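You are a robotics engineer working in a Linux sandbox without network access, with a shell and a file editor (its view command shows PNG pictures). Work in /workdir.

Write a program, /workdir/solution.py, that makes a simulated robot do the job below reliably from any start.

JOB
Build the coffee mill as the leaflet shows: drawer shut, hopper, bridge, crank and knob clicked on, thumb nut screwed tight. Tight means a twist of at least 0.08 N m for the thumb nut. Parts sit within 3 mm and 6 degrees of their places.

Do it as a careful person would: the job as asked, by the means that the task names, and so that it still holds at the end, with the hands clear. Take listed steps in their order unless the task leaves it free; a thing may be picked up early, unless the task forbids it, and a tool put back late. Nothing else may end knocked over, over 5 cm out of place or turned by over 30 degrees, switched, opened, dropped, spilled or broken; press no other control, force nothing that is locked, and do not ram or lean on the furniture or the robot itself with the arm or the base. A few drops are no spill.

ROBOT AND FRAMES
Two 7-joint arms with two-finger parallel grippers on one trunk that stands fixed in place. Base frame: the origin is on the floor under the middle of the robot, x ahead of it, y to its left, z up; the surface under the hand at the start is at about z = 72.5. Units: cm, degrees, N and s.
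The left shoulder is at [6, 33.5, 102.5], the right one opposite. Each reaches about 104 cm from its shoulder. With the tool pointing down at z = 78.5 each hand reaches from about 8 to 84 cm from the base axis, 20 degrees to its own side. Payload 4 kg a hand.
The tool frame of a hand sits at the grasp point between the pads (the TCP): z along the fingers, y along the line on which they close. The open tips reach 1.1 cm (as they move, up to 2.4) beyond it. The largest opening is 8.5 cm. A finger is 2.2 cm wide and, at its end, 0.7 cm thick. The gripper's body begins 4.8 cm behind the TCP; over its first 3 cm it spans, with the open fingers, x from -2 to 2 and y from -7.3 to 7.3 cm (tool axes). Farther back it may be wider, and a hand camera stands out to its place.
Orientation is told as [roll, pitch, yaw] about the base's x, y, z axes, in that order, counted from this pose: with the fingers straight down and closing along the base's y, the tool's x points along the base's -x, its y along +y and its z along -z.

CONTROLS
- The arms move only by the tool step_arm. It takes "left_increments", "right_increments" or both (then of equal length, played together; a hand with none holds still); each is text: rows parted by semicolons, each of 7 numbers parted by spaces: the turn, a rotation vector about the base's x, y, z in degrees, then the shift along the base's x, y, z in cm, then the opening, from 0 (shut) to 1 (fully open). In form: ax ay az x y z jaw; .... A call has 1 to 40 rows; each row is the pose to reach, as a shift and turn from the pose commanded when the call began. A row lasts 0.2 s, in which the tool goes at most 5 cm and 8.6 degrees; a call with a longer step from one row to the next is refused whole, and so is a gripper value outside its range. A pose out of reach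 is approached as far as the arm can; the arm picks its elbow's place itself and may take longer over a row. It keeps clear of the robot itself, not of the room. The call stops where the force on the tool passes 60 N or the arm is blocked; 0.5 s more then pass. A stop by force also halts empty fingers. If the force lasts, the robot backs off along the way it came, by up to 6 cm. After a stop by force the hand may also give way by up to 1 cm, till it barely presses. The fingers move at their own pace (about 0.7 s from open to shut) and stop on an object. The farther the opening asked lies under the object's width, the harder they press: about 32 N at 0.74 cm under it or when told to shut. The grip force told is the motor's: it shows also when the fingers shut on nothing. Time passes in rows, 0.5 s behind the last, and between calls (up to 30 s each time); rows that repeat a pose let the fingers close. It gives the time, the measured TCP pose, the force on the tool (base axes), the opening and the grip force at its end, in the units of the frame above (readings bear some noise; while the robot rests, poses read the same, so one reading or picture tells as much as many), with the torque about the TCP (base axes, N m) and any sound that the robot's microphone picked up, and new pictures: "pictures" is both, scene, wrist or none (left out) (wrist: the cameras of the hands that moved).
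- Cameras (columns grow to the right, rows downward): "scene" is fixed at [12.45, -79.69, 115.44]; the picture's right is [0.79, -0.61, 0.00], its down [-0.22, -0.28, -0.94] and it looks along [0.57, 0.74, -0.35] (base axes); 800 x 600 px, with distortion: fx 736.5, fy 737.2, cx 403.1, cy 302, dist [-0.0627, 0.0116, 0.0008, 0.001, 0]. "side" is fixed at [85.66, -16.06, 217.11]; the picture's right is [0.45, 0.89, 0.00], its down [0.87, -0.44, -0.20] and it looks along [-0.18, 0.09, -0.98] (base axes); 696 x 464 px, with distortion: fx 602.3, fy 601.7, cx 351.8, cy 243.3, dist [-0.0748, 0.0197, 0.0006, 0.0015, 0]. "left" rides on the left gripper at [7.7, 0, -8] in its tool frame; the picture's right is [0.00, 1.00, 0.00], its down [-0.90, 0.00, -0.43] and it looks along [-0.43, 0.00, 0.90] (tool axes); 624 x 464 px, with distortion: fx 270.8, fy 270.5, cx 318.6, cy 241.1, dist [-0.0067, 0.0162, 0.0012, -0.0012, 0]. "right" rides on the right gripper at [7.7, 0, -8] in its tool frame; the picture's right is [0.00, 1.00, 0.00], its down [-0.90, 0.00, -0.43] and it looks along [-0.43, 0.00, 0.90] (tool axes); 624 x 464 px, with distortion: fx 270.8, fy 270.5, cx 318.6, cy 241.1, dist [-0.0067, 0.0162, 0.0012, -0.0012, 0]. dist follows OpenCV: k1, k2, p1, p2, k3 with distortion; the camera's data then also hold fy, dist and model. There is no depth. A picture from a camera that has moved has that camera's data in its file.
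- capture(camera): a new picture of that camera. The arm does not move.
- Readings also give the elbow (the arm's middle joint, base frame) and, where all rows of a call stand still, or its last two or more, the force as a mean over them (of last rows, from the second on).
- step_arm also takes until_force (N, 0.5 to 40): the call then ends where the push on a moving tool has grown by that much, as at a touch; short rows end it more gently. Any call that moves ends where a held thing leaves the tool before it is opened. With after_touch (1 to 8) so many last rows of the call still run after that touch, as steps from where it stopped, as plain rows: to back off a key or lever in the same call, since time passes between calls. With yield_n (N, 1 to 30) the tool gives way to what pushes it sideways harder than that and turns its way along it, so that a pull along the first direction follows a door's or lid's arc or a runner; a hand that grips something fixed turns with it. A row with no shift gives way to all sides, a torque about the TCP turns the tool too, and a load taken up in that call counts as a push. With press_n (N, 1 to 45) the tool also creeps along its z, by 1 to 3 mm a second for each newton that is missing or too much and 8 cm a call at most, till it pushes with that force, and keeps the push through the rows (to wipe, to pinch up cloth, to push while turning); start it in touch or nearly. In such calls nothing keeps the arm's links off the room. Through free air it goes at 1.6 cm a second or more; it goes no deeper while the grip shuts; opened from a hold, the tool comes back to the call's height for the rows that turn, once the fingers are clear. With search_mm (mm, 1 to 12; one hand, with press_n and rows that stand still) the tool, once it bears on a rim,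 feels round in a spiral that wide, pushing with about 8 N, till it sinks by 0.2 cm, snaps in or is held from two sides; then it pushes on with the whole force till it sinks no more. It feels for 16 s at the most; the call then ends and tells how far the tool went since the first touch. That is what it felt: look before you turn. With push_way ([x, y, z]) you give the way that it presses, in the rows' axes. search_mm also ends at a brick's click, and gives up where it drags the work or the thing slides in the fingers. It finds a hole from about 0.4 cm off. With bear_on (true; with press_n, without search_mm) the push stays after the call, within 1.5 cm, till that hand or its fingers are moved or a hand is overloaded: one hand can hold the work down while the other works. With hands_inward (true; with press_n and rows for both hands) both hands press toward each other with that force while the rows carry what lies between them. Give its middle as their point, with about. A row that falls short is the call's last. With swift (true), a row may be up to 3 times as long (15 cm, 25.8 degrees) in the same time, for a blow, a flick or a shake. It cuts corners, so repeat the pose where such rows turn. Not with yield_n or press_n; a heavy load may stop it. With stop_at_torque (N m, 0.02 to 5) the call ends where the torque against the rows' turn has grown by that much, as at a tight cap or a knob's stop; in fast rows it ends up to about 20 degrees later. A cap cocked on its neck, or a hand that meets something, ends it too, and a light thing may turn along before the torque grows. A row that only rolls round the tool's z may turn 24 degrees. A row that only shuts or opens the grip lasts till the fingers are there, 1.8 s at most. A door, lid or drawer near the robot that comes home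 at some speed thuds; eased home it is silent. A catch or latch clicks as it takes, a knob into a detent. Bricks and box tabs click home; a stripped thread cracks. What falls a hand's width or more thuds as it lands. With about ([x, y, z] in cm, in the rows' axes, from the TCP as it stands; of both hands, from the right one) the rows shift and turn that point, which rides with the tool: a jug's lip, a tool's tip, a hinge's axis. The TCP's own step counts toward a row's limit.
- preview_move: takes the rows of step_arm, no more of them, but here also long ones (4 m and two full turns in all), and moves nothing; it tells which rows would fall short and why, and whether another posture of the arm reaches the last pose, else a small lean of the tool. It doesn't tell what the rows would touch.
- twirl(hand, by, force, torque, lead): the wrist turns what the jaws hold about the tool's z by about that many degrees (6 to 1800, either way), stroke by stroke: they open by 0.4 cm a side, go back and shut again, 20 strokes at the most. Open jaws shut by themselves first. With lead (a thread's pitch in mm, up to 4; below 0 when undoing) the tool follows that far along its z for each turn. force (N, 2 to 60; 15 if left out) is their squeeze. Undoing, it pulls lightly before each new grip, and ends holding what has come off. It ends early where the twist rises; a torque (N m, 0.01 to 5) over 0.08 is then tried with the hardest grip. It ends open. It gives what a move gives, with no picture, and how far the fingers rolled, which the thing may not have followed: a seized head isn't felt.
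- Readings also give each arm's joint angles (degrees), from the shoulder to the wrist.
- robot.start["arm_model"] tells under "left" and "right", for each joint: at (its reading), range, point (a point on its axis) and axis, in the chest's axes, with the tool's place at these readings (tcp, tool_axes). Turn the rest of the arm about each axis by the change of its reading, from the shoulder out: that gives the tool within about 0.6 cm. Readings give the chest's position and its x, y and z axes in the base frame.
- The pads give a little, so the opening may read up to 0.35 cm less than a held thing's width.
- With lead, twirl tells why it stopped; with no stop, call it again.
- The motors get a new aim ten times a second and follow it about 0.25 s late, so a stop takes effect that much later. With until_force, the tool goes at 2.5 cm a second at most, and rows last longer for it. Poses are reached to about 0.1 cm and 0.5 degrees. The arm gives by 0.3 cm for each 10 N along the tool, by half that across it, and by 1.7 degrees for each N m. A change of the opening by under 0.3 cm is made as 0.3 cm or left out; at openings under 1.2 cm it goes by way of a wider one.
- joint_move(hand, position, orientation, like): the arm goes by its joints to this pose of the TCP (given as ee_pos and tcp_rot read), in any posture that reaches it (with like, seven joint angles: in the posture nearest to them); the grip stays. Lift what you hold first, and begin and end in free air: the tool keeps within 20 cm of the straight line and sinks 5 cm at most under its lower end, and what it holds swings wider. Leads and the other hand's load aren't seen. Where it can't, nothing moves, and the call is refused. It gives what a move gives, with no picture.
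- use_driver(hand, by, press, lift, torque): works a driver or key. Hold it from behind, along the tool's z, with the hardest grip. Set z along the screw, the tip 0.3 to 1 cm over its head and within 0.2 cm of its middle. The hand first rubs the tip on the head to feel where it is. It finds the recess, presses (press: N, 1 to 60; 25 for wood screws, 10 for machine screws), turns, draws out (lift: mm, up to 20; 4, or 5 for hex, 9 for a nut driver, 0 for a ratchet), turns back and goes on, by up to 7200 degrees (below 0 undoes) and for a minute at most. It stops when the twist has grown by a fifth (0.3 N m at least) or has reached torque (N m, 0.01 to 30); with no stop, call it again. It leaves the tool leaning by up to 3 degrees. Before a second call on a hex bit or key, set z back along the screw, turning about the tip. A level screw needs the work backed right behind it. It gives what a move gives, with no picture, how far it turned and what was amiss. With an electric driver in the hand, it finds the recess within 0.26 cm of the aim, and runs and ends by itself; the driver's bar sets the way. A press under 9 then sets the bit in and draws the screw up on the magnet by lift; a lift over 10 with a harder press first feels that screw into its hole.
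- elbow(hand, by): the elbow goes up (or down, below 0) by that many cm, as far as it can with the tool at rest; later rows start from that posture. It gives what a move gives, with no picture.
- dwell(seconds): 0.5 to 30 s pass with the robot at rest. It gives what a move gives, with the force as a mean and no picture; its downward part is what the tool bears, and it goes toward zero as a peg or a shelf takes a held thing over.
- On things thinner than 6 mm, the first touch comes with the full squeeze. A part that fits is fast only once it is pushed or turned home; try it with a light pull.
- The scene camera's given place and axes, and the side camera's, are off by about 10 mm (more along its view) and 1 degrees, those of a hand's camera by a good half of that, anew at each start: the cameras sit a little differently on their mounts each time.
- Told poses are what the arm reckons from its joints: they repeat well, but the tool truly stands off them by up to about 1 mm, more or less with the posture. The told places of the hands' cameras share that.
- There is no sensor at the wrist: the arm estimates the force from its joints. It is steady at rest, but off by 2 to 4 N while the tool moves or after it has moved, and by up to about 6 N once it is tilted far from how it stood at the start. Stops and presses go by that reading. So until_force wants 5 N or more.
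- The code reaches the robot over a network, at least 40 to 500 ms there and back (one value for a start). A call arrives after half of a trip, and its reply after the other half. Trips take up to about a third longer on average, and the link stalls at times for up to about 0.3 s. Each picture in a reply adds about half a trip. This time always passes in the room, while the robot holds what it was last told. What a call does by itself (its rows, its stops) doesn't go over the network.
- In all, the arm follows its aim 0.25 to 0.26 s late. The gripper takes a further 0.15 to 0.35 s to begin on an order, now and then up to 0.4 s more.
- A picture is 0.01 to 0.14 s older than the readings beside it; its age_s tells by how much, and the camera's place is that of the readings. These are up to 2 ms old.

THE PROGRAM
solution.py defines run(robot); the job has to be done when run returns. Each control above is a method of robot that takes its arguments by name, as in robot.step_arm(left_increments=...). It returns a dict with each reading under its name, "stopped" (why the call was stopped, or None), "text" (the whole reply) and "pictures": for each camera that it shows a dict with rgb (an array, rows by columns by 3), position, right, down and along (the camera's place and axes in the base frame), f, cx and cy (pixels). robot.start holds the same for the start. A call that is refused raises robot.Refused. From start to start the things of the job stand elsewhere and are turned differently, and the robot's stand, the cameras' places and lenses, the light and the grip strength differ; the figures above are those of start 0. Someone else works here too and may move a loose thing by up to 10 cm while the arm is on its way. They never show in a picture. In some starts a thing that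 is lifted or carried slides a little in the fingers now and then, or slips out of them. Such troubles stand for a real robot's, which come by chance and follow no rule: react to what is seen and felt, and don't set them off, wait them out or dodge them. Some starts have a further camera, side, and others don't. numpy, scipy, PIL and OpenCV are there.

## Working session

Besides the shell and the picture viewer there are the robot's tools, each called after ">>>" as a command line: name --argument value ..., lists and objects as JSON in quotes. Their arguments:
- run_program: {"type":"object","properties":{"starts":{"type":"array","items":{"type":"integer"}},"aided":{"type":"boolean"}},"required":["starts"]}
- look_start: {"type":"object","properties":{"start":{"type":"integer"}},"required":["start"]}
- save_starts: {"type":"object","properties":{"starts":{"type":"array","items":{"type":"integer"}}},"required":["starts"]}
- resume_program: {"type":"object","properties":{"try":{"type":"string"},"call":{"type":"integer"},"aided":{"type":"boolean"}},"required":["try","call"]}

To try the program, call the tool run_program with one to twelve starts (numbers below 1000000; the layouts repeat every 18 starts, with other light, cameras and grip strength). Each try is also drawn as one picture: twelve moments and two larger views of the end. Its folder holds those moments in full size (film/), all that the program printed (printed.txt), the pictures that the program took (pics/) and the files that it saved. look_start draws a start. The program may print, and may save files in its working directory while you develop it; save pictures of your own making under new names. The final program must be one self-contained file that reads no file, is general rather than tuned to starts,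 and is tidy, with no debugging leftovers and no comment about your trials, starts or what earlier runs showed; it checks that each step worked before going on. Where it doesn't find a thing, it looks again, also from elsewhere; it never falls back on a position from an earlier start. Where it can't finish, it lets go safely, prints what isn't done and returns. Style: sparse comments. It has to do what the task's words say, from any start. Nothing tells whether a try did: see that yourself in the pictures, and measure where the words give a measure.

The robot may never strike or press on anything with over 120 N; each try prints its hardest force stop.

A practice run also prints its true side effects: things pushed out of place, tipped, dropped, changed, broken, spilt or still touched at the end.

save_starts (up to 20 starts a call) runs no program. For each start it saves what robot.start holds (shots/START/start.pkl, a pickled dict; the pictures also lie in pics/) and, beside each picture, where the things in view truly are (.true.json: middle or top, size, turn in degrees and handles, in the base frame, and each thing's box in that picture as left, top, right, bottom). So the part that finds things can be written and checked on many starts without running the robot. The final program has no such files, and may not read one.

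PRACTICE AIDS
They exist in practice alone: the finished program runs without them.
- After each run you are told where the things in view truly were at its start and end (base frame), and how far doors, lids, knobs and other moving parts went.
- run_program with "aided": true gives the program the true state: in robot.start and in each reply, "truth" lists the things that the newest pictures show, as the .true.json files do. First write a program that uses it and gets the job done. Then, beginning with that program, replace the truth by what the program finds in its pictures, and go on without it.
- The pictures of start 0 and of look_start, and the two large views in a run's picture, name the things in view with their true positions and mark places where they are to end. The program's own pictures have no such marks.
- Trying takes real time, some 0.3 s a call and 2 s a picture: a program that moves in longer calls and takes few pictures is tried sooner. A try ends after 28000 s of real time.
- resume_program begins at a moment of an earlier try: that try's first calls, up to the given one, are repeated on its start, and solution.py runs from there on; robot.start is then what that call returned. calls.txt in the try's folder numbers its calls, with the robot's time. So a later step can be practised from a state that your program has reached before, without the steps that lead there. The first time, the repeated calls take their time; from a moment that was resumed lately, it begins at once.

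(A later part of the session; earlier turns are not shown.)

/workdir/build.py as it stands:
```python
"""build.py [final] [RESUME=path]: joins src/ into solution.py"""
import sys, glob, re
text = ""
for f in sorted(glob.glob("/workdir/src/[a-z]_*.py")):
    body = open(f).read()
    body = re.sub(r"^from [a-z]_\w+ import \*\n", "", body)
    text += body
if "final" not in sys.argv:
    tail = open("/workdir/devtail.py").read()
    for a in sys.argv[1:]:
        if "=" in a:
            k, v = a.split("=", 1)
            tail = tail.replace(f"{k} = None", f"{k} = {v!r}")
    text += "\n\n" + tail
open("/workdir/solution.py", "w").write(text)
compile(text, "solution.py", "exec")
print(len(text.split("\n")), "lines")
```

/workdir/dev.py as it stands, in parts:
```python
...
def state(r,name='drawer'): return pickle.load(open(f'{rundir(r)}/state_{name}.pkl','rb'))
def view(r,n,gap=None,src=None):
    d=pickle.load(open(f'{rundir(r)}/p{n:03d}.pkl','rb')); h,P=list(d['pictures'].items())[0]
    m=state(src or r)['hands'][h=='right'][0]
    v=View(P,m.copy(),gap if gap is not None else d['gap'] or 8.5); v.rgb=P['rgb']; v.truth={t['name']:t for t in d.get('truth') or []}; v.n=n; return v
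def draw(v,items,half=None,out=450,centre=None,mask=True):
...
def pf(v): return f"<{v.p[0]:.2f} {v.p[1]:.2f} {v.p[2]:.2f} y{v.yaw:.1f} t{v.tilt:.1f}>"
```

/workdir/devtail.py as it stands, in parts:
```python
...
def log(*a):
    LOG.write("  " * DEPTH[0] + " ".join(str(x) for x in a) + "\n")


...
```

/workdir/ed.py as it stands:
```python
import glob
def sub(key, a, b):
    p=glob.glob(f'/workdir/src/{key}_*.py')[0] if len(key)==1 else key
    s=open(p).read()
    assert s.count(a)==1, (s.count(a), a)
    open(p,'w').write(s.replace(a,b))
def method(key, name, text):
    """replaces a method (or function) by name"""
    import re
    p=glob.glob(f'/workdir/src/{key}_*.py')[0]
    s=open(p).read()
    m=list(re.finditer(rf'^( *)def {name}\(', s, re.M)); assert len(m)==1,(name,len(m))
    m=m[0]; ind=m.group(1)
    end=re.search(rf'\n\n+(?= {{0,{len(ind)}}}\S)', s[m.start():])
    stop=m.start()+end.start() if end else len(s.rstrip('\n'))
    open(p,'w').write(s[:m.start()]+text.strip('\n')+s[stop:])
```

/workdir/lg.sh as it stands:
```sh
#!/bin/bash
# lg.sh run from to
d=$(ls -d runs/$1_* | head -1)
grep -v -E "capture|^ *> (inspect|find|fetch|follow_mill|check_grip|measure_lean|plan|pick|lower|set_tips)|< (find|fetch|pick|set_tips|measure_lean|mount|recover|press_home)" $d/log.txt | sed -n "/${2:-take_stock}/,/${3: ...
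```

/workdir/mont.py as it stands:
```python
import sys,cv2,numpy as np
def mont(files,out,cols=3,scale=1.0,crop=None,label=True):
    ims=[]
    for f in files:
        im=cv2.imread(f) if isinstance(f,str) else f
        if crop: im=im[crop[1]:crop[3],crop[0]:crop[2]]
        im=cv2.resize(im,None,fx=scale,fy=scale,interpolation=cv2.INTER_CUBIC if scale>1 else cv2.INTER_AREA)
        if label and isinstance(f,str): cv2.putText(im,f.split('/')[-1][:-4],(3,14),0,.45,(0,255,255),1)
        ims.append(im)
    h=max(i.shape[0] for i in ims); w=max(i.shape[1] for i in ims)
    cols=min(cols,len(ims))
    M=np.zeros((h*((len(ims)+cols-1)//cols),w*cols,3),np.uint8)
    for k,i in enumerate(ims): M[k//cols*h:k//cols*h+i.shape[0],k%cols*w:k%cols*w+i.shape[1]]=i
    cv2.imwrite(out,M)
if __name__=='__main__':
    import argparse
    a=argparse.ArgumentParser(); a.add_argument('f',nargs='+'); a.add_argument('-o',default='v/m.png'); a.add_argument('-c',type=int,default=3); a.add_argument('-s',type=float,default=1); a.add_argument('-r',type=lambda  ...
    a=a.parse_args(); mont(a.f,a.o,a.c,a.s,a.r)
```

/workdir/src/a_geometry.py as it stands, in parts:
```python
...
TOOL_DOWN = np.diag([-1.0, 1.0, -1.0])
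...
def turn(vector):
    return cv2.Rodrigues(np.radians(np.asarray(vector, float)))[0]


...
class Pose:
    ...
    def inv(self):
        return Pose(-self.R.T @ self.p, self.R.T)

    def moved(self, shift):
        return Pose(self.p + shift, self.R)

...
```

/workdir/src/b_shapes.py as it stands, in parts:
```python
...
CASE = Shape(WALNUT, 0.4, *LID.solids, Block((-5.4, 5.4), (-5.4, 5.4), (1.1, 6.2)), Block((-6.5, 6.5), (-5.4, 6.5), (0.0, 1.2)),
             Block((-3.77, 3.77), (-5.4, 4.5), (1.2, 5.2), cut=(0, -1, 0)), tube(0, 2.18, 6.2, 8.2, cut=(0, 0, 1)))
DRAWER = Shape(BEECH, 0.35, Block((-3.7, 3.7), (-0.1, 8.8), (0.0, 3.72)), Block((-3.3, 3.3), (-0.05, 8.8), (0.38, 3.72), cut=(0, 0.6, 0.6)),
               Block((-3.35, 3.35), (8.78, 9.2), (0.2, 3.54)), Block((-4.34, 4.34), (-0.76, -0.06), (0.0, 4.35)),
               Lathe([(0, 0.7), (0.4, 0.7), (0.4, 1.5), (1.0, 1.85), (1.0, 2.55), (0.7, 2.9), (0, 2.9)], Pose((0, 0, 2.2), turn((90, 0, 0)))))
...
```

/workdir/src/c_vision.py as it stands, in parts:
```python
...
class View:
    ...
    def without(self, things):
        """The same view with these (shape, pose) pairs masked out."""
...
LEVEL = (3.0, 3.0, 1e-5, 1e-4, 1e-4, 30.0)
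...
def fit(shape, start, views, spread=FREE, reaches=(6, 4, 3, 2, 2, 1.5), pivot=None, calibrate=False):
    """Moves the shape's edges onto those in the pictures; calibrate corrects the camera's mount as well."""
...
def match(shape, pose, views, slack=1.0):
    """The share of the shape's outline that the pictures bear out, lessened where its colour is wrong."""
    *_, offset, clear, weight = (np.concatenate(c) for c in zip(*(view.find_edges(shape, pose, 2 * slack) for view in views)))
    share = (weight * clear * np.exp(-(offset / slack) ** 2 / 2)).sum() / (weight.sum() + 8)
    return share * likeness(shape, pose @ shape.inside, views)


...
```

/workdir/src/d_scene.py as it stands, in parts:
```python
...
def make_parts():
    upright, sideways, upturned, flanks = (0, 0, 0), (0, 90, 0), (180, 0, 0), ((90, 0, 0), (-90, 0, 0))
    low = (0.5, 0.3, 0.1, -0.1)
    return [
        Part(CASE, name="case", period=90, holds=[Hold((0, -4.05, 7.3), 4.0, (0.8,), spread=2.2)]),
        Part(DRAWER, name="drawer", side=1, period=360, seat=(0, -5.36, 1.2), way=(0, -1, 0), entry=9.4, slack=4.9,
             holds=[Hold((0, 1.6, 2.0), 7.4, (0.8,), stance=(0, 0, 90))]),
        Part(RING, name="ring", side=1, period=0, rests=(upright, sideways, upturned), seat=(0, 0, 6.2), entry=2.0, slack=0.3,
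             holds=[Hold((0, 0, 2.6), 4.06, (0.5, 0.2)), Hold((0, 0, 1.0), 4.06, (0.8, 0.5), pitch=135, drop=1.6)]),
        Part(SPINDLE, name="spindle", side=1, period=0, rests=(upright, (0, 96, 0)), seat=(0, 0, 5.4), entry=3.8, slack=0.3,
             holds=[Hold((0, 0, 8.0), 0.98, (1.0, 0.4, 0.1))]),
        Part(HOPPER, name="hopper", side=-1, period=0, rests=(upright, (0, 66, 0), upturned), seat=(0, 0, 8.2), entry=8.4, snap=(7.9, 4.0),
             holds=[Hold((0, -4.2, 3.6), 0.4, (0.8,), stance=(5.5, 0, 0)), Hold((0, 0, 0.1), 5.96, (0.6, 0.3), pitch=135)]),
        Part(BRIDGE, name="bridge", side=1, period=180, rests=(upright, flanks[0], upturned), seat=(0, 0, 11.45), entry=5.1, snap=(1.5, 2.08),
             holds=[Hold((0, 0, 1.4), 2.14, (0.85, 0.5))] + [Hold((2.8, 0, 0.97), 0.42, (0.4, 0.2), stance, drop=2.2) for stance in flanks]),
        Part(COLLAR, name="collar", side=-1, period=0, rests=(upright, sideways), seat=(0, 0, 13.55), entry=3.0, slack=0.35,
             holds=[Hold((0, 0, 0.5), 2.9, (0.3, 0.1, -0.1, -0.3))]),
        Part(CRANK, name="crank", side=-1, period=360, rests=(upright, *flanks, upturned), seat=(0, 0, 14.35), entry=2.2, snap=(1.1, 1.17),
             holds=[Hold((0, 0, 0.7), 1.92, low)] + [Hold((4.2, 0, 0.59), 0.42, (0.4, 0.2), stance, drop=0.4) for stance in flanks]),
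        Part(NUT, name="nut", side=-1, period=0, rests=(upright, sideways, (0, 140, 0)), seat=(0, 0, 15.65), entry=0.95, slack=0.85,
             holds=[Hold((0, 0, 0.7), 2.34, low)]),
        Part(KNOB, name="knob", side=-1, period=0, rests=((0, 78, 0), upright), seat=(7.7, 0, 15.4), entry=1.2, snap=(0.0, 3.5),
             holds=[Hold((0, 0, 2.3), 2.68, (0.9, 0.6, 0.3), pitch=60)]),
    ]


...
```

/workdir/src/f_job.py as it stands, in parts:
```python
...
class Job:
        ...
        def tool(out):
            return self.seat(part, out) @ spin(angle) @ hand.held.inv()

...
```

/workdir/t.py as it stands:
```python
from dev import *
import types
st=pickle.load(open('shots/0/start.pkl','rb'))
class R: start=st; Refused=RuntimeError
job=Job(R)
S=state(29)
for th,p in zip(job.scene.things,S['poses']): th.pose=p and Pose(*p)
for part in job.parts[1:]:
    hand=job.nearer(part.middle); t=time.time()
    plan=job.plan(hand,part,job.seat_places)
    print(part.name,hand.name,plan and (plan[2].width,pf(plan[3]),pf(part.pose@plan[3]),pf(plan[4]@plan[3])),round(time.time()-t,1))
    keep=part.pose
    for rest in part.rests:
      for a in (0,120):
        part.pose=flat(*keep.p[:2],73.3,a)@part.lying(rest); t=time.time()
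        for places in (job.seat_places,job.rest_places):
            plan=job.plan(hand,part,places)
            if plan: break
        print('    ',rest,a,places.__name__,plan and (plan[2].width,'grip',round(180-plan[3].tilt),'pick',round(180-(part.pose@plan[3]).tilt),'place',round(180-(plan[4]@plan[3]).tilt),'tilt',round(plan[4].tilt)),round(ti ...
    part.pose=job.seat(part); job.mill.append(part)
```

```bash
cd /workdir && python - <<'EOF'
from ed import *
sub('d',"2.14, (0.85, 0.5))]","2.14, (0.85, 0.5, 0.1, -0.3))]")
EOF
sed -i 's/for part in job.parts\[1:\]:/for part in (job.spindle,job.bridge):/; s/flat(\*keep.p\[:2\],73.3,a)/flat(56,24,73.3,a)/' t.py; sed -i 's/^for part in (job.spindle/job.bridge.pose=job.bridge.pose.moved((0,12,0)); job.drawer.pose=None\nfor part in (job.spindle/' t.py; OMP_NUM_THREADS=1 python t.py; python build.py
cat > sm.py <<'EOF'
import sys,re,glob
for r in sys.argv[1:]:
    if not r.isdigit(): continue
    d=glob.glob(f'/workdir/runs/{int(r):03d}_*')[0]
    print('==',d.split('/')[-1])
    n=0; last=''
    for l in open(d+'/log.txt'):
        l=l.strip()
        m=re.match(r'#(\d+)',l)
        if m: n=int(m.group(1))
        short=re.sub(r' cpu [\d.]+','',l).replace(', ',' ')
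        if l.startswith('!') and l.split(':',1)[1]!=last: print(' ',n,short); last=l.split(':',1)[1]
        elif l.startswith('> mount'): last=''
        elif l.startswith('< lower False'): print(' ',n,'lower False')
        elif 'Traceback' in l or 'Error' in l or 'REFUSED' in l: print(' ',n,short[:200])
        elif 'search_mm' in l or 'thud' in l or 'crack' in l or 'passed' in l: print(' ',re.sub(r'\[.*gap','',short)[:150])
        elif l.startswith('< check_grip'):
            v=[float(x) for x in re.findall(r'-?\d+\.\d+',l)]
            if 'v' in sys.argv or max(map(abs,v[:3]))>0.25 or max(map(abs,v[3:6]))>5 or len(v)>9 and max(map(abs,v[6:9]))>0.25: print(' ',n,short[14:])
        elif l.startswith('< measure ') or l.startswith('< find '):
            if 'v' in sys.argv or l.startswith('< measure inf'): print(' ',n,short)
EOF
```

```text
spindle left (0.98, '<0.00 0.00 9.42 y0.0 t180.0>', '<68.86 19.07 82.81 y84.3 t179.2>', '<52.43 -3.91 87.61 y-176.3 t179.8>') 0.2
     (0, 0, 0) 0 seat_places (0.98, 'grip', 0, 'pick', 0, 'place', 0, 'tilt', 0) 0.1
     (0, 0, 0) 120 seat_places (0.98, 'grip', 0, 'pick', 0, 'place', 0, 'tilt', 0) 0.1
     (0, 96, 0) 0 seat_places (0.98, 'grip', 90, 'pick', 6, 'place', 90, 'tilt', 0) 0.4
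     (0, 96, 0) 120 seat_places (0.98, 'grip', 90, 'pick', 6, 'place', 90, 'tilt', 0) 0.5
bridge left (2.14, '<0.00 0.00 2.95 y0.0 t180.0>', '<59.36 38.96 76.13 y-177.7 t179.0>', '<52.43 -3.91 87.34 y143.7 t179.8>') 0.0
     (0, 0, 0) 0 seat_places (2.14, 'grip', 0, 'pick', 0, 'place', 0, 'tilt', 0) 0.0
     (0, 0, 0) 120 seat_places (2.14, 'grip', 0, 'pick', 0, 'place', 0, 'tilt', 0) 0.0
     (90, 0, 0) 0 seat_places (0.42, 'grip', 90, 'pick', 0, 'place', 90, 'tilt', 0) 0.3
     (90, 0, 0) 120 seat_places (0.42, 'grip', 90, 'pick', 0, 'place', 90, 'tilt', 0) 0.2
     (180, 0, 0) 0 rest_places (2.14, 'grip', 150, 'pick', 30, 'place', 75, 'tilt', 75) 3.1
     (180, 0, 0) 120 rest_places (2.14, 'grip', 135, 'pick', 45, 'place', 75, 'tilt', 60) 3.1
1507 lines
```

>>> run_program --starts '[27]' --aided true

```text
start 27: the program ran to its end; ended at 401 s after 188 calls; force stops 0; side effects: mill drawer is still touched; picture: runs/031_start27/film.png
truly, at the start (base frame, cm): coffee mill case middle [56.7, -8.1, 76.6], turned 13.0 degrees; grounds drawer middle [51.9, 14.8, 75.5], turned -122.0 degrees; burr ring middle [60.3, 29.0, 74.5], turned 34.0 degrees; burr spindle middle [69.7, 8.6, 79.1], turned -103.0 degrees; notched collar middle [61.8, -36.2, 73.7], turned -138.0 degrees; bean hopper middle [70.5, -27.6, 75.3], turned -172.0 degrees; bearing bridge middle [73.7, 18.4, 74.3], turned -146.0 degrees; mill crank middle [70.3, -39.7, 74.4], turned -167.0 degrees; thumb nut middle [41.4, -28.3, 73.4], turned -29.0 degrees; crank knob middle [49.2, -29.3, 74.5], turned -46.0 degrees; cream prep board middle [61.2, 16.2, 73.4], turned -103.0 degrees; green prep board middle [59.7, -31.5, 72.9], turned -77.0 degrees; coffee mill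 leaflet middle [90.9, 0.0, 85.8], turned -93.0 degrees
truly, at the end (base frame, cm): coffee mill case middle [59.2, -6.2, 76.6], turned -90.0 degrees; grounds drawer middle [35.4, 40.5, 104.9], turned 161.0 degrees; burr ring middle [60.3, 29.0, 74.5], turned 34.0 degrees; burr spindle middle [69.7, 8.6, 79.1], turned -103.0 degrees; notched collar middle [61.8, -36.2, 73.7], turned -138.0 degrees; bean hopper middle [70.5, -27.6, 75.3], turned -172.0 degrees; bearing bridge middle [73.7, 18.4, 74.3], turned -146.0 degrees; mill crank middle [70.3, -39.7, 74.4], turned -167.0 degrees; thumb nut middle [41.4, -28.3, 73.4], turned -29.0 degrees; crank knob middle [49.2, -29.3, 74.5], turned -46.0 degrees; green prep board middle [59.7, -31.5, 72.9], turned -77.0 degrees
Trouble: the mill is not where it was.
Trouble: the mill is not where it was.
Trouble: the mill is not where it was.
Trouble: the mill is not where it was.
Trouble: the mill is not where it was.
Trouble: the mill is not where it was.
Trouble: the mill is not where it was.
Not done: drawer, ring, spindle, hopper, bridge, collar, crank, nut, knob
calls 188 t 400.5 cpu 78
```

```bash
cd /workdir && ./lg.sh 031 "STATE drawer" "> recover" | head -30; cat > show.py <<'EOF'
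from dev import *
r=sys.argv[1]; ims=[]
for n in sys.argv[2:]:
    im=np.array(view(r,int(n)).rgb)[:,:,::-1].copy(); cv2.putText(im,n,(5,20),0,0.7,(0,255,255),2); ims.append(im)
mont(ims,'v/m.png',3 if len(ims)!=4 else 2)
EOF
python show.py 31 $(grep -B8 -m1 "! follow_mill" runs/031_start27/log.txt | grep -o "V[0-9]*" | tr -d V | sort -u)
```

```text
STATE drawer at call 69
> mount drawer
 #70 right 3 [54.36 -6.28 101.53] [0.2 -21.9 -0.1] F [-0.7 0.7 0.0] gap 8.51 
 #71 joint_move right [36.0 -41.97 105.51] [-0.1 0.0 -70.1] F [-0.3 0.3 1.2] gap 8.51 
 #72 left 9 [49.67 14.05 88.38] [0.0 -0.2 14.9] F [-1.7 0.0 -0.5] gap 8.51 
 #74 left 17 [53.65 13.12 88.39] [-0.1 0.1 135.1] F [-1.3 0.7 0.1] gap 8.51 
 best_fit <49.26 16.60 73.24 y-122.3 t0.3> 0.65
 < inspect [<49.26 16.60 73.30 y-122.4 t0.0> 0.65] pose <49.31 16.49 73.23 y-122.3 t0.4>
 < plan [left drawer H7.4 <0.00 1.60 2.70 y0.0 t180.0> <48.79 -6.26 73.70 y-89.8 t0.0>] pose <49.26 16.60 73.30 y-122.4 t0.0>
 #76 left 3 [50.62 15.74 80.95] [0.0 -0.1 147.7] F [0.1 -0.7 -0.4] gap 8.51 
 #78 left 7 [('uf' 8)] [50.6 15.67 75.94] [0.0 0.2 147.6] F [-0.2 0.4 0.8] gap 8.51 
 #79 left 1 [50.61 15.67 75.99] [0.0 0.2 147.6] F [-0.8 0.5 0.6] gap 7.39 
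 #80 left 3 [50.6 15.67 77.48] [0.0 0.2 147.6] F [-0.9 0.0 -0.9] gap 7.39 
 > insert left drawer 0.00
 #81 left 8 [44.32 2.62 77.33] [-0.1 0.2 179.9] F [-1.7 0.1 -1.0] gap 7.39 
 #83 left 5 [44.41 -6.27 76.38] [0.1 0.2 -179.6] F [-1.8 -0.4 -0.8] gap 7.39 
 best_fit <-1.73 0.02 2.85 y61.7 t179.7> 0.45
 < check_grip CG drawer moved [-0.12 0.01 0.16] turned [-0.07 -0.29 -0.0] ERR [-0.05 0.08 -0.15] tilt 0/0 NOM [0.07 0.09 0.01] tilt 0/0
 best_fit <49.53 -2.19 72.50 y-125.2 t0.0> 0.07
 ! follow_mill: the mill is not where it was
 ! insert: the mill is not where it was
 ! fetch: the mill is not where it was
! mount: the mill is not where it was
> recover
```

View /workdir/v/m.png

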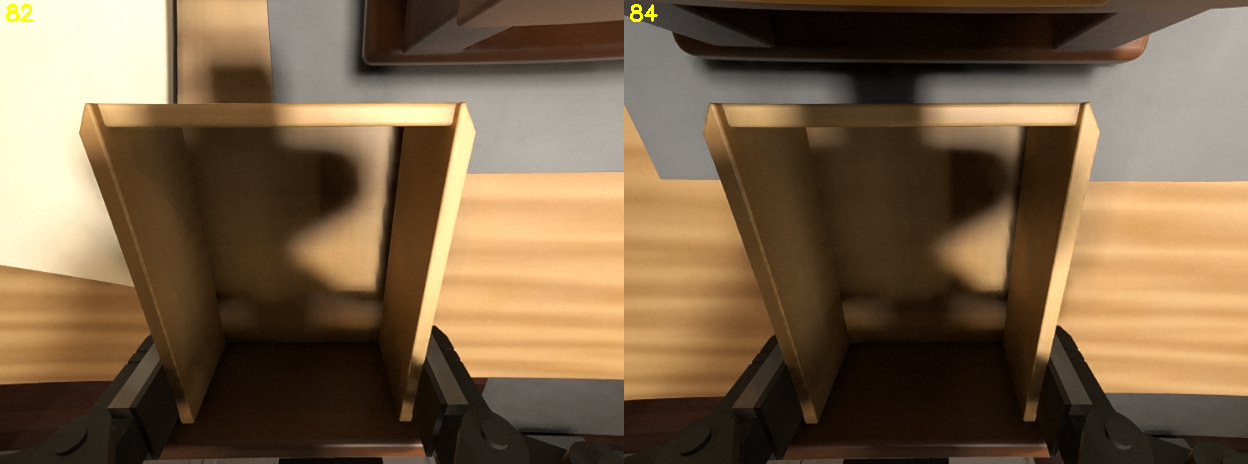

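```bash
cd /workdir && cat > t.py <<'EOF'
from dev import *
S=state(31); case=Pose(*S['poses'][3]); print(pf(case))
held=Pose((0,1.6,2.7),turn((0,0,90))@TOOL_DOWN).inv()
vs=[view(31,n) for n in (82,84)]
print(pf(vs[1].tool@held))
if vs[1].tool.R[:,0]@(1,0,0)<0: print('flip')
vs=[v.without([(DRAWER,v.tool@held)]) for v in vs]
p=fit(CASE,case,vs,LEVEL,(8,5,3,2,1.5)); print(pf(p),match(CASE,case,vs),match(CASE,p,vs))
for d in ((1.5,0,0),(0,2,0),(3,3,0),(0,6,0)):
    q=fit(CASE,case.moved(np.array(d)),vs,LEVEL,(8,5,3,2,1.5)); print(d,pf(q),match(CASE,q,vs))
mont([draw(v,[(CASE,p)],312,800) for v in vs],'v/m.png')
EOF
OMP_NUM_THREADS=1 python t.py
```

```text
<59.05 -6.22 72.50 y-89.8 t0.0>
<46.02 -6.21 73.74 y90.4 t0.2>
<59.00 -6.14 72.50 y-89.5 t0.0> 0.019860647176869188 0.033245623887478655
(1.5, 0, 0) <60.55 -6.22 72.50 y-89.8 t0.0> 0.0
(0, 2, 0) <58.97 -4.02 72.50 y-89.4 t0.0> 0.031974039277028854
(3, 3, 0) <62.05 -3.22 72.50 y-89.8 t0.0> 0.0
(0, 6, 0) <58.99 -0.26 72.50 y-89.8 t0.0> 0.02264580783070444
```

View /workdir/v/m.png

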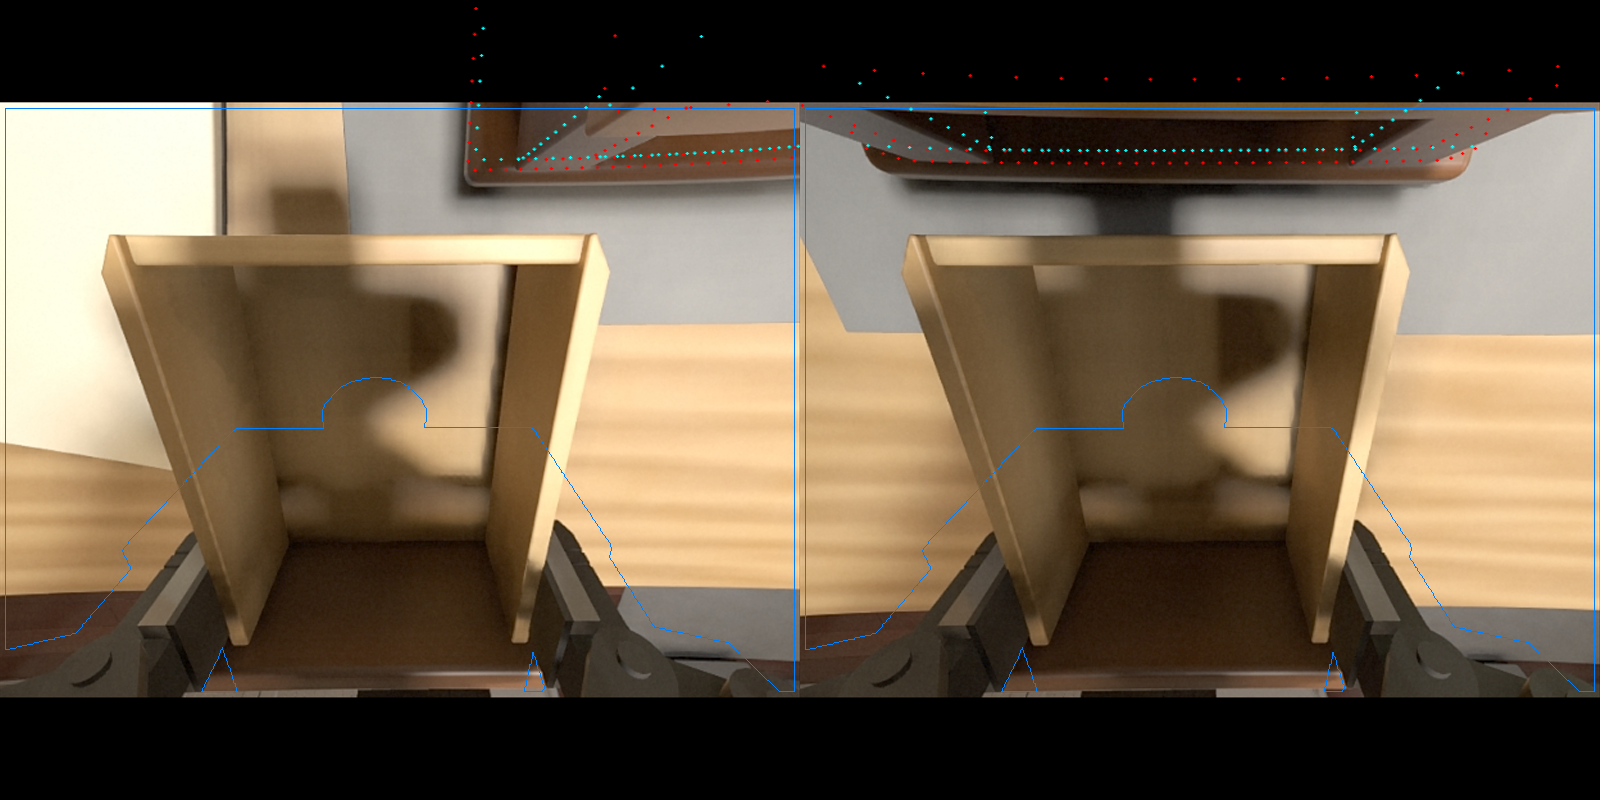

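```bash
cd /workdir && ls && wc -l src/*.py && cat build.py ed.py lg.sh
```

```text
__pycache__
build.py
dev.py
devtail.py
ed.py
lg.sh
mont.py
mounts.pkl
old
old2
ov
pics
runs
shots
show.py
sm.py
solution.py
src
start0
state.pkl
t.py
truth.py
v
  102 src/a_geometry.py
  183 src/b_shapes.py
  211 src/c_vision.py
  173 src/d_scene.py
  219 src/e_robot.py
  446 src/f_job.py
 1334 total
"""build.py [final] [RESUME=path]: joins src/ into solution.py"""
import sys, glob, re
text = ""
for f in sorted(glob.glob("/workdir/src/[a-z]_*.py")):
    body = open(f).read()
    body = re.sub(r"^from [a-z]_\w+ import \*\n", "", body)
    text += body
if "final" not in sys.argv:
    tail = open("/workdir/devtail.py").read()
    for a in sys.argv[1:]:
        if "=" in a:
            k, v = a.split("=", 1)
            tail = tail.replace(f"{k} = None", f"{k} = {v!r}")
    text += "\n\n" + tail
open("/workdir/solution.py", "w").write(text)
compile(text, "solution.py", "exec")
print(len(text.split("\n")), "lines")
import glob
def sub(key, a, b):
    p=glob.glob(f'/workdir/src/{key}_*.py')[0] if len(key)==1 else key
    s=open(p).read()
    assert s.count(a)==1, (s.count(a), a)
    open(p,'w').write(s.replace(a,b))
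def method(key, name, text):
    """replaces a method (or function) by name"""
    import re
    p=glob.glob(f'/workdir/src/{key}_*.py')[0]
    s=open(p).read()
    m=list(re.finditer(rf'^( *)def {name}\(', s, re.M)); assert len(m)==1,(name,len(m))
    m=m[0]; ind=m.group(1)
    end=re.search(rf'\n\n+(?= {{0,{len(ind)}}}\S)', s[m.start():])
    stop=m.start()+end.start() if end else len(s.rstrip('\n'))
    open(p,'w').write(s[:m.start()]+text.strip('\n')+s[stop:])
#!/bin/bash
# lg.sh run from to
d=$(ls -d runs/$1_* | head -1)
grep -v -E "capture|^ *> (inspect|find|fetch|follow_mill|check_grip|measure_lean|plan|pick|lower|set_tips)|< (find|fetch|pick|set_tips|measure_lean|mount|recover|press_home)" $d/log.txt | sed -n "/${2:-take_stock}/,/${3:-XXXX}/p" | sed 's/step_arm //; s/  */ /g; s/ cpu [0-9.]*//; s/ t=[0-9.]*//; s/until_force/uf/; s/, / /g' | cut -c1-${4:-190}
```

```bash
cd /workdir && cat src/a_*.py src/b_*.py
```

```text
"""Builds the coffee mill. Parts are found by matching their outlines in the hand cameras' pictures."""
import copy
from dataclasses import dataclass
from functools import lru_cache

import cv2
import numpy as np
from scipy.spatial.transform import Rotation

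TABLE = 72.5
UP = np.array([0.0, 0.0, 1.0])
TOOL_DOWN = np.diag([-1.0, 1.0, -1.0])


class Trouble(Exception):
    pass


class Slip(Trouble):
    pass


# ---------------------------------------------------------------- geometry

def turn(vector):
    return cv2.Rodrigues(np.radians(np.asarray(vector, float)))[0]


def turn_of(matrix):
    return np.degrees(Rotation.from_matrix(matrix).as_rotvec())


def norm(v):
    return np.linalg.norm(v, axis=-1)


def unit(v):
    return np.asarray(v, float) / max(norm(v), 1e-9)


def wrap(angle, period=360.0):
    return (angle + period / 2) % period - period / 2


def swing(a, b):
    """The shortest turn that takes direction a to direction b."""
    axis = np.cross(a, b)
    return unit(axis) * np.degrees(np.arctan2(norm(axis), a @ b))


def grid(*axes):
    return np.stack(np.meshgrid(*axes, indexing="ij"), -1).reshape(-1, len(axes))


def span(reach, step):
    return np.arange(-round(reach / step), round(reach / step) + 1) * step


class Pose:
    def __init__(self, p=(0, 0, 0), R=None):
        self.p = np.array(p, float)
        self.R = np.eye(3) if R is None else np.array(R, float)

    def __matmul__(self, other):
        if isinstance(other, Pose):
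            return Pose(self.p + self.R @ other.p, self.R @ other.R)
        return np.asarray(other, float) @ self.R.T + self.p

    def inv(self):
        return Pose(-self.R.T @ self.p, self.R.T)

    def moved(self, shift):
        return Pose(self.p + shift, self.R)

    def raised(self, height):
        return self.moved(UP * height)

    def backed(self, distance):
        return self.moved(-distance * self.R[:, 2])

    def turned(self, vector, pivot):
        return Pose(pivot, turn(vector)) @ self.moved(-np.asarray(pivot, float))

    @property
    def yaw(self):
        return np.degrees(np.arctan2(self.R[1, 0] - self.R[0, 1], self.R[0, 0] + self.R[1, 1]))

    @property
    def tilt(self):
        return np.degrees(np.arccos(np.clip(self.R[2, 2], -1, 1)))


def flat(x, y, z, yaw=0.0):
    return Pose((x, y, z), turn((0, 0, yaw)))


def spin(angle):
    return flat(0, 0, 0, angle)


def tool_pose(p, yaw=0.0, lean=(0, 0, 0)):
    return Pose(p, turn(lean) @ turn((0, 0, yaw)) @ TOOL_DOWN)
from a_geometry import *


# ---------------------------------------------------------------- shapes

class Block:
    """With cut, a solid is a hollow that is open in that direction."""

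    def __init__(self, x, y, z, cut=None):
        self.low, self.high = np.array([x, y, z], float).T
        self.corners = grid(x, y, z)
        self.cut = cut

    def depth(self, points):
        return np.minimum(points - self.low, self.high - points).min(-1)

    def skin(self, step):
        points = grid(*(np.linspace(a, b, int(np.ceil((b - a) / step)) + 1) for a, b in zip(self.low, self.high)))
        return points[self.depth(points) < 0.01]

    def edges(self, step):
        axes = np.eye(3)
        for k in range(3):
            i, j = (k + 1) % 3, (k + 2) % 3
            count = max(1, round((self.high[k] - self.low[k]) / step))
            for a, b in grid((-1, 1), (-1, 1)):
                p = np.zeros((count, 3))
                p[:, k] = self.low[k] + (np.arange(count) + 0.5) / count * (self.high[k] - self.low[k])
                p[:, i] = (self.high if a > 0 else self.low)[i]
                p[:, j] = (self.high if b > 0 else self.low)[j]
                yield p, axes[k], a * axes[i], b * axes[j], True


class Lathe:
    """A profile of (radius, height) corners, anticlockwise, turned about its z."""
    CELL = 0.02

    def __init__(self, profile, pose=None, cut=None):
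        self.profile = np.array(profile, float)
        self.pose = pose or Pose()
        self.cut = cut
        self.corners = np.concatenate([self.pose.p + self.ring(np.arange(16) * np.pi / 8, r, z) for r, z in profile])
        self.low = self.profile[:, 1].min() - 0.3
        cells = np.round((self.profile - (0, self.low)) / self.CELL).astype(np.int32)
        inner = cv2.fillPoly(np.zeros(cells.max(0)[::-1] + 16, np.uint8), [cells], 1)
        self.field = self.CELL * (cv2.distanceTransform(inner, cv2.DIST_L2, 3) - cv2.distanceTransform(1 - inner, cv2.DIST_L2, 3))

    def ring(self, angle, r, z):
        return np.stack(np.broadcast_arrays(r * np.cos(angle), r * np.sin(angle), z), -1) @ self.pose.R.T

    def depth(self, points):
        q = self.pose.inv() @ points
        cells = np.array([q[..., 2] - self.low, np.hypot(q[..., 0], q[..., 1])]) / self.CELL + 0.5
        rows, cols = (np.clip(c, 0, size - 1) for c, size in zip(cells, self.field.shape))
        return self.field[rows.astype(int), cols.astype(int)] - self.CELL * np.hypot(cells[0] - rows, cells[1] - cols)

    def edges(self, step):
        runs = np.roll(self.profile, -1, 0) - self.profile
        normals = runs[:, ::-1] * (1, -1) / norm(runs)[:, None]
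        for k, (r, z) in enumerate(self.profile):
            if r > 0:
                count = max(12, round(2 * np.pi * r / step))
                a = np.arange(count) * 2 * np.pi / count
                yield (self.pose.p + self.ring(a, r, z), self.ring(a + np.pi / 2, 1, 0), self.ring(a, *normals[k - 1]),
                       self.ring(a, *normals[k]), normals[k - 1] @ normals[k] < 0.7)
            length = norm(runs[k])
            if normals[k, 0] > 0.05 and length > 0.15 and not self.cut:
                count, half = max(1, round(length / step)), np.pi / 48
                a = np.repeat(np.arange(48) * 2 * half, count)
                along = self.profile[k] + np.tile((np.arange(count) + 0.5) / count, 48)[:, None] * runs[k]
                yield (self.pose.p + self.ring(a, *along.T), self.ring(a, *runs[k] / length), self.ring(a - half, *normals[k]),
                       self.ring(a + half, *normals[k]), False)


def tube(inner, outer, low, high, x=0.0, cut=None):
    return Lathe([(inner, low), (outer, low), (outer, high), (inner, high)], Pose((x, 0, 0)), cut)


class Shape:
    def __init__(self, colour, step, *solids):
        self.colour, self.solids, self.sights = colour, solids, {}
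        columns = []
        for solid in solids:
            for p, tangent, a, b, sharp in solid.edges(step):
                if solid.cut:
                    a, b = (np.where((u @ solid.cut > 0.1)[..., None], u, -u) for u in (a, b))
                columns.append([np.broadcast_to(v, p.shape) for v in (p, tangent, a, b)] + [np.full(len(p), sharp)])
        columns = [np.concatenate(c) for c in zip(*columns)]
        surface = np.abs(self.depth(columns[0])) < 0.035
        self.points, self.tangents, self.side_a, self.side_b, self.sharp = (c[surface] for c in columns)
        self.low, self.high = self.points.min(0), self.points.max(0)
        self.middle, self.radius = (self.low + self.high) / 2, norm(self.high - self.low) / 2
        self.ray = np.arange(0.1, 2 * self.radius, step * 0.6)
        cloud = np.random.default_rng(0).uniform(self.low, self.high, (3000, 3))
        self.inside = cloud[self.depth(cloud) > 0.06][:40]

    def depth(self, points):
        """How far inside the points are; below zero outside."""
        depth = self.solids[0].depth(points)
        for s in self.solids[1:]:
            if s.cut:
                depth = np.minimum(depth, -np.maximum(s.depth(points), s.depth(points - s.cut)))
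            else:
                depth = np.maximum(depth, s.depth(points))
        return depth

    def piece(self, axis, low, high):
        """The same shape with only the edges between these bounds."""
        twin, keep = copy.copy(self), (self.points[:, axis] > low) & (self.points[:, axis] < high)
        for name in ("points", "tangents", "side_a", "side_b", "sharp"):
            setattr(twin, name, getattr(self, name)[keep])
        twin.sights = {}
        return twin

    def seen_from(self, eye, grain):
        """Indices of the edge points that show from there, and which of them are outlines."""
        key = (grain, *np.round(unit(eye - self.middle) / grain), round(np.log(norm(eye - self.middle)) / grain / 3))
        if key not in self.sights:
            rays = (eye - self.points) / norm(eye - self.points)[:, None]
            a, b = (rays * self.side_a).sum(1) > 0, (rays * self.side_b).sum(1) > 0
            index = np.flatnonzero(((a != b) | (a & self.sharp)) & (np.abs((rays * self.tangents).sum(1)) < 0.96))
            depth = self.depth(self.points[index, None] + rays[index, None] * self.ray[:, None])
            index = index[(depth < 0.05 - 0.04 * np.minimum(self.ray, 4)).all(1)]
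            self.sights[key] = index, (a != b)[index]
        return self.sights[key]


# Colours as bounds on log(red / green), log(blue / green) and log(green).
BRASS = (-0.1, -3.0, 3.0), (0.7, -0.55, 6.0)
IRON = (-0.2, -0.36, 0.0), (0.22, 0.2, 4.75)
WALNUT = (0.2, -0.65, 0.0), (0.7, -0.05, 5.3)
BEECH = (0.08, -0.75, 3.8), (0.45, -0.2, 6.0)
GREEN = (-0.35, -0.45, 4.2), (-0.06, -0.05, 6.0)
CREAM = (-0.05, -0.28, 4.6), (0.15, 0.05, 6.0)

LID = Shape(WALNUT, 0.3, Block((-5.92, 5.92), (-5.92, 5.92), (6.15, 8.2)))
CASE = Shape(WALNUT, 0.4, *LID.solids, Block((-5.4, 5.4), (-5.4, 5.4), (1.1, 6.2)), Block((-6.5, 6.5), (-5.4, 6.5), (0.0, 1.2)),
             Block((-3.77, 3.77), (-5.4, 4.5), (1.2, 5.2), cut=(0, -1, 0)), tube(0, 2.18, 6.2, 8.2, cut=(0, 0, 1)))
DRAWER = Shape(BEECH, 0.35, Block((-3.7, 3.7), (-0.1, 8.8), (0.0, 3.72)), Block((-3.3, 3.3), (-0.05, 8.8), (0.38, 3.72), cut=(0, 0.6, 0.6)),
               Block((-3.35, 3.35), (8.78, 9.2), (0.2, 3.54)), Block((-4.34, 4.34), (-0.76, -0.06), (0.0, 4.35)),
               Lathe([(0, 0.7), (0.4, 0.7), (0.4, 1.5), (1.0, 1.85), (1.0, 2.55), (0.7, 2.9), (0, 2.9)], Pose((0, 0, 2.2), turn((90, 0, 0)))))
RING = Shape(IRON, 0.2, Lathe([(1.44, 0), (1.82, 0), (2.03, 0.21), (2.03, 3.0), (1.62, 3.0)]))
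SPINDLE = Shape(IRON, 0.2, Lathe([(0, 0), (0.2, 0), (0.33, 0.15), (0.33, 0.95), (1.25, 0.95), (1.25, 1.65), (0.55, 3.5), (0.49, 3.5),
                                  (0.49, 8.9), (0.37, 8.9), (0.37, 10.2), (0.29, 10.2), (0.29, 11.0), (0.19, 11.15), (0, 11.15)]))
HOPPER = Shape(BRASS, 0.3, Lathe([(2.12, 0), (2.98, 0), (2.98, 0.21), (2.5, 0.26), (2.5, 1.1), (2.95, 1.4), (3.61, 1.9), (4.1, 2.5),
                                  (4.34, 3.2), (4.43, 4.0), (4.25, 4.0), (4.12, 3.2), (3.85, 2.55), (3.36, 2.0), (2.12, 1.24)]))
BRIDGE = Shape(IRON, 0.2, tube(0.63, 1.07, 0.74, 2.08),
               Block((-4.91, -0.8), (-0.68, 0.68), (0.76, 1.18)), Block((0.8, 4.91), (-0.68, 0.68), (0.76, 1.18)),
               Block((-4.91, -4.56), (-0.68, 0.68), (0, 0.86)), Block((4.56, 4.91), (-0.68, 0.68), (0, 0.86)))
COLLAR = Shape(BRASS, 0.15, tube(0.63, 1.45, 0, 0.8))
CRANK = Shape(IRON, 0.2, tube(0.48, 0.96, 0, 1.17), Block((0.7, 7.3), (-0.57, 0.57), (0.38, 0.8)), tube(0, 0.78, 0.07, 1.02, 7.7),
              Lathe([(0, 0.8), (0.32, 0.8), (0.32, 2.08), (0.22, 2.2), (0, 2.2)], Pose((7.7, 0, 0))))
NUT = Shape(BRASS, 0.15, Lathe([(0.33, 0), (1.17, 0), (1.17, 1.14), (0.87, 1.14), (0.8, 1.44), (0.47, 1.7), (0, 1.8), (0, 0.9), (0.33, 0.9)]))
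KNOB = Shape(BEECH, 0.15, Lathe([(0.42, 0), (0.86, 0), (0.86, 1.4), (1.13, 1.7), (1.31, 2.05), (1.34, 2.5), (1.2, 2.9), (0.9, 3.25),
                                 (0.45, 3.44), (0, 3.5), (0, 1.3), (0.42, 1.3)]))
BOARDS = [Shape(colour, 1.0, Block((-11, 11), (-15, 15), (0, 0.8))) for colour in (CREAM, GREEN)]
SOCKET = Shape(CREAM, 0.3, tube(0.4, 1.5, -0.2, 0.8))
SHAFT, TIP = SPINDLE.piece(2, 3.6, 12), SPINDLE.piece(2, 9.05, 12)
LABEL, BESIDE_LABEL = (grid(across, [-6.0], (6.7, 7.1, 7.5)) for across in (span(2.2, 0.4), (-5.2, -4.6, -4, -3.4, 3.4, 4, 4.6, 5.2)))

OPEN = 8.5
CAMERA = Pose((7.7, 0.0, -8.02), turn((0, -25.5, 0)) @ turn((0, 0, 90)))


def tip_reach(gap):
    return np.sqrt(5.7 ** 2 - (gap / 2 - 0.6) ** 2) - 3.28


def finger_blocks(gap):
    half, tip = gap / 2, tip_reach(gap)
    finger = [(1.1, half + 0.75, tip - 1.5, tip), (1.1, half + 1.35, tip - 4.4, tip - 1.5), (1.5, half + 2.3, tip - 6.0, tip - 4.4),
              (1.9, max(half + 3.2, 5.0), -7.8, tip - 6.0)]
    return [Block((-x, x), sorted((side * half, side * y)), z) for x, y, *z in finger for side in (1, -1)]


@lru_cache(None)
def hand_points(gap):
    """Points on the hand in the tool's frame, and the room that each needs."""
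    body = [Block((-2.2, 2.2), (-6.4, 6.4), (-10.3, -4.8)), Block((-3.8, 3.8), (-3.8, 3.8), (-30, -7.8)),
            Block((3.8, 10), (-1.3, 1.3), (-11.5, -8.2)), Block((-6, -3.5), (-2, 2), (-12, -8.3)), Block((3, 7.5), (-4.6, 4.6), (-17, -14.5))]
    fingers = finger_blocks(gap)
    near, far = np.concatenate([b.skin(0.6) for b in fingers[:4]]), np.concatenate([b.skin(1.4) for b in fingers[4:] + body])
    return np.concatenate([near, far]), np.concatenate([np.full(len(near), 0.05), np.full(len(far), 0.4)])
```

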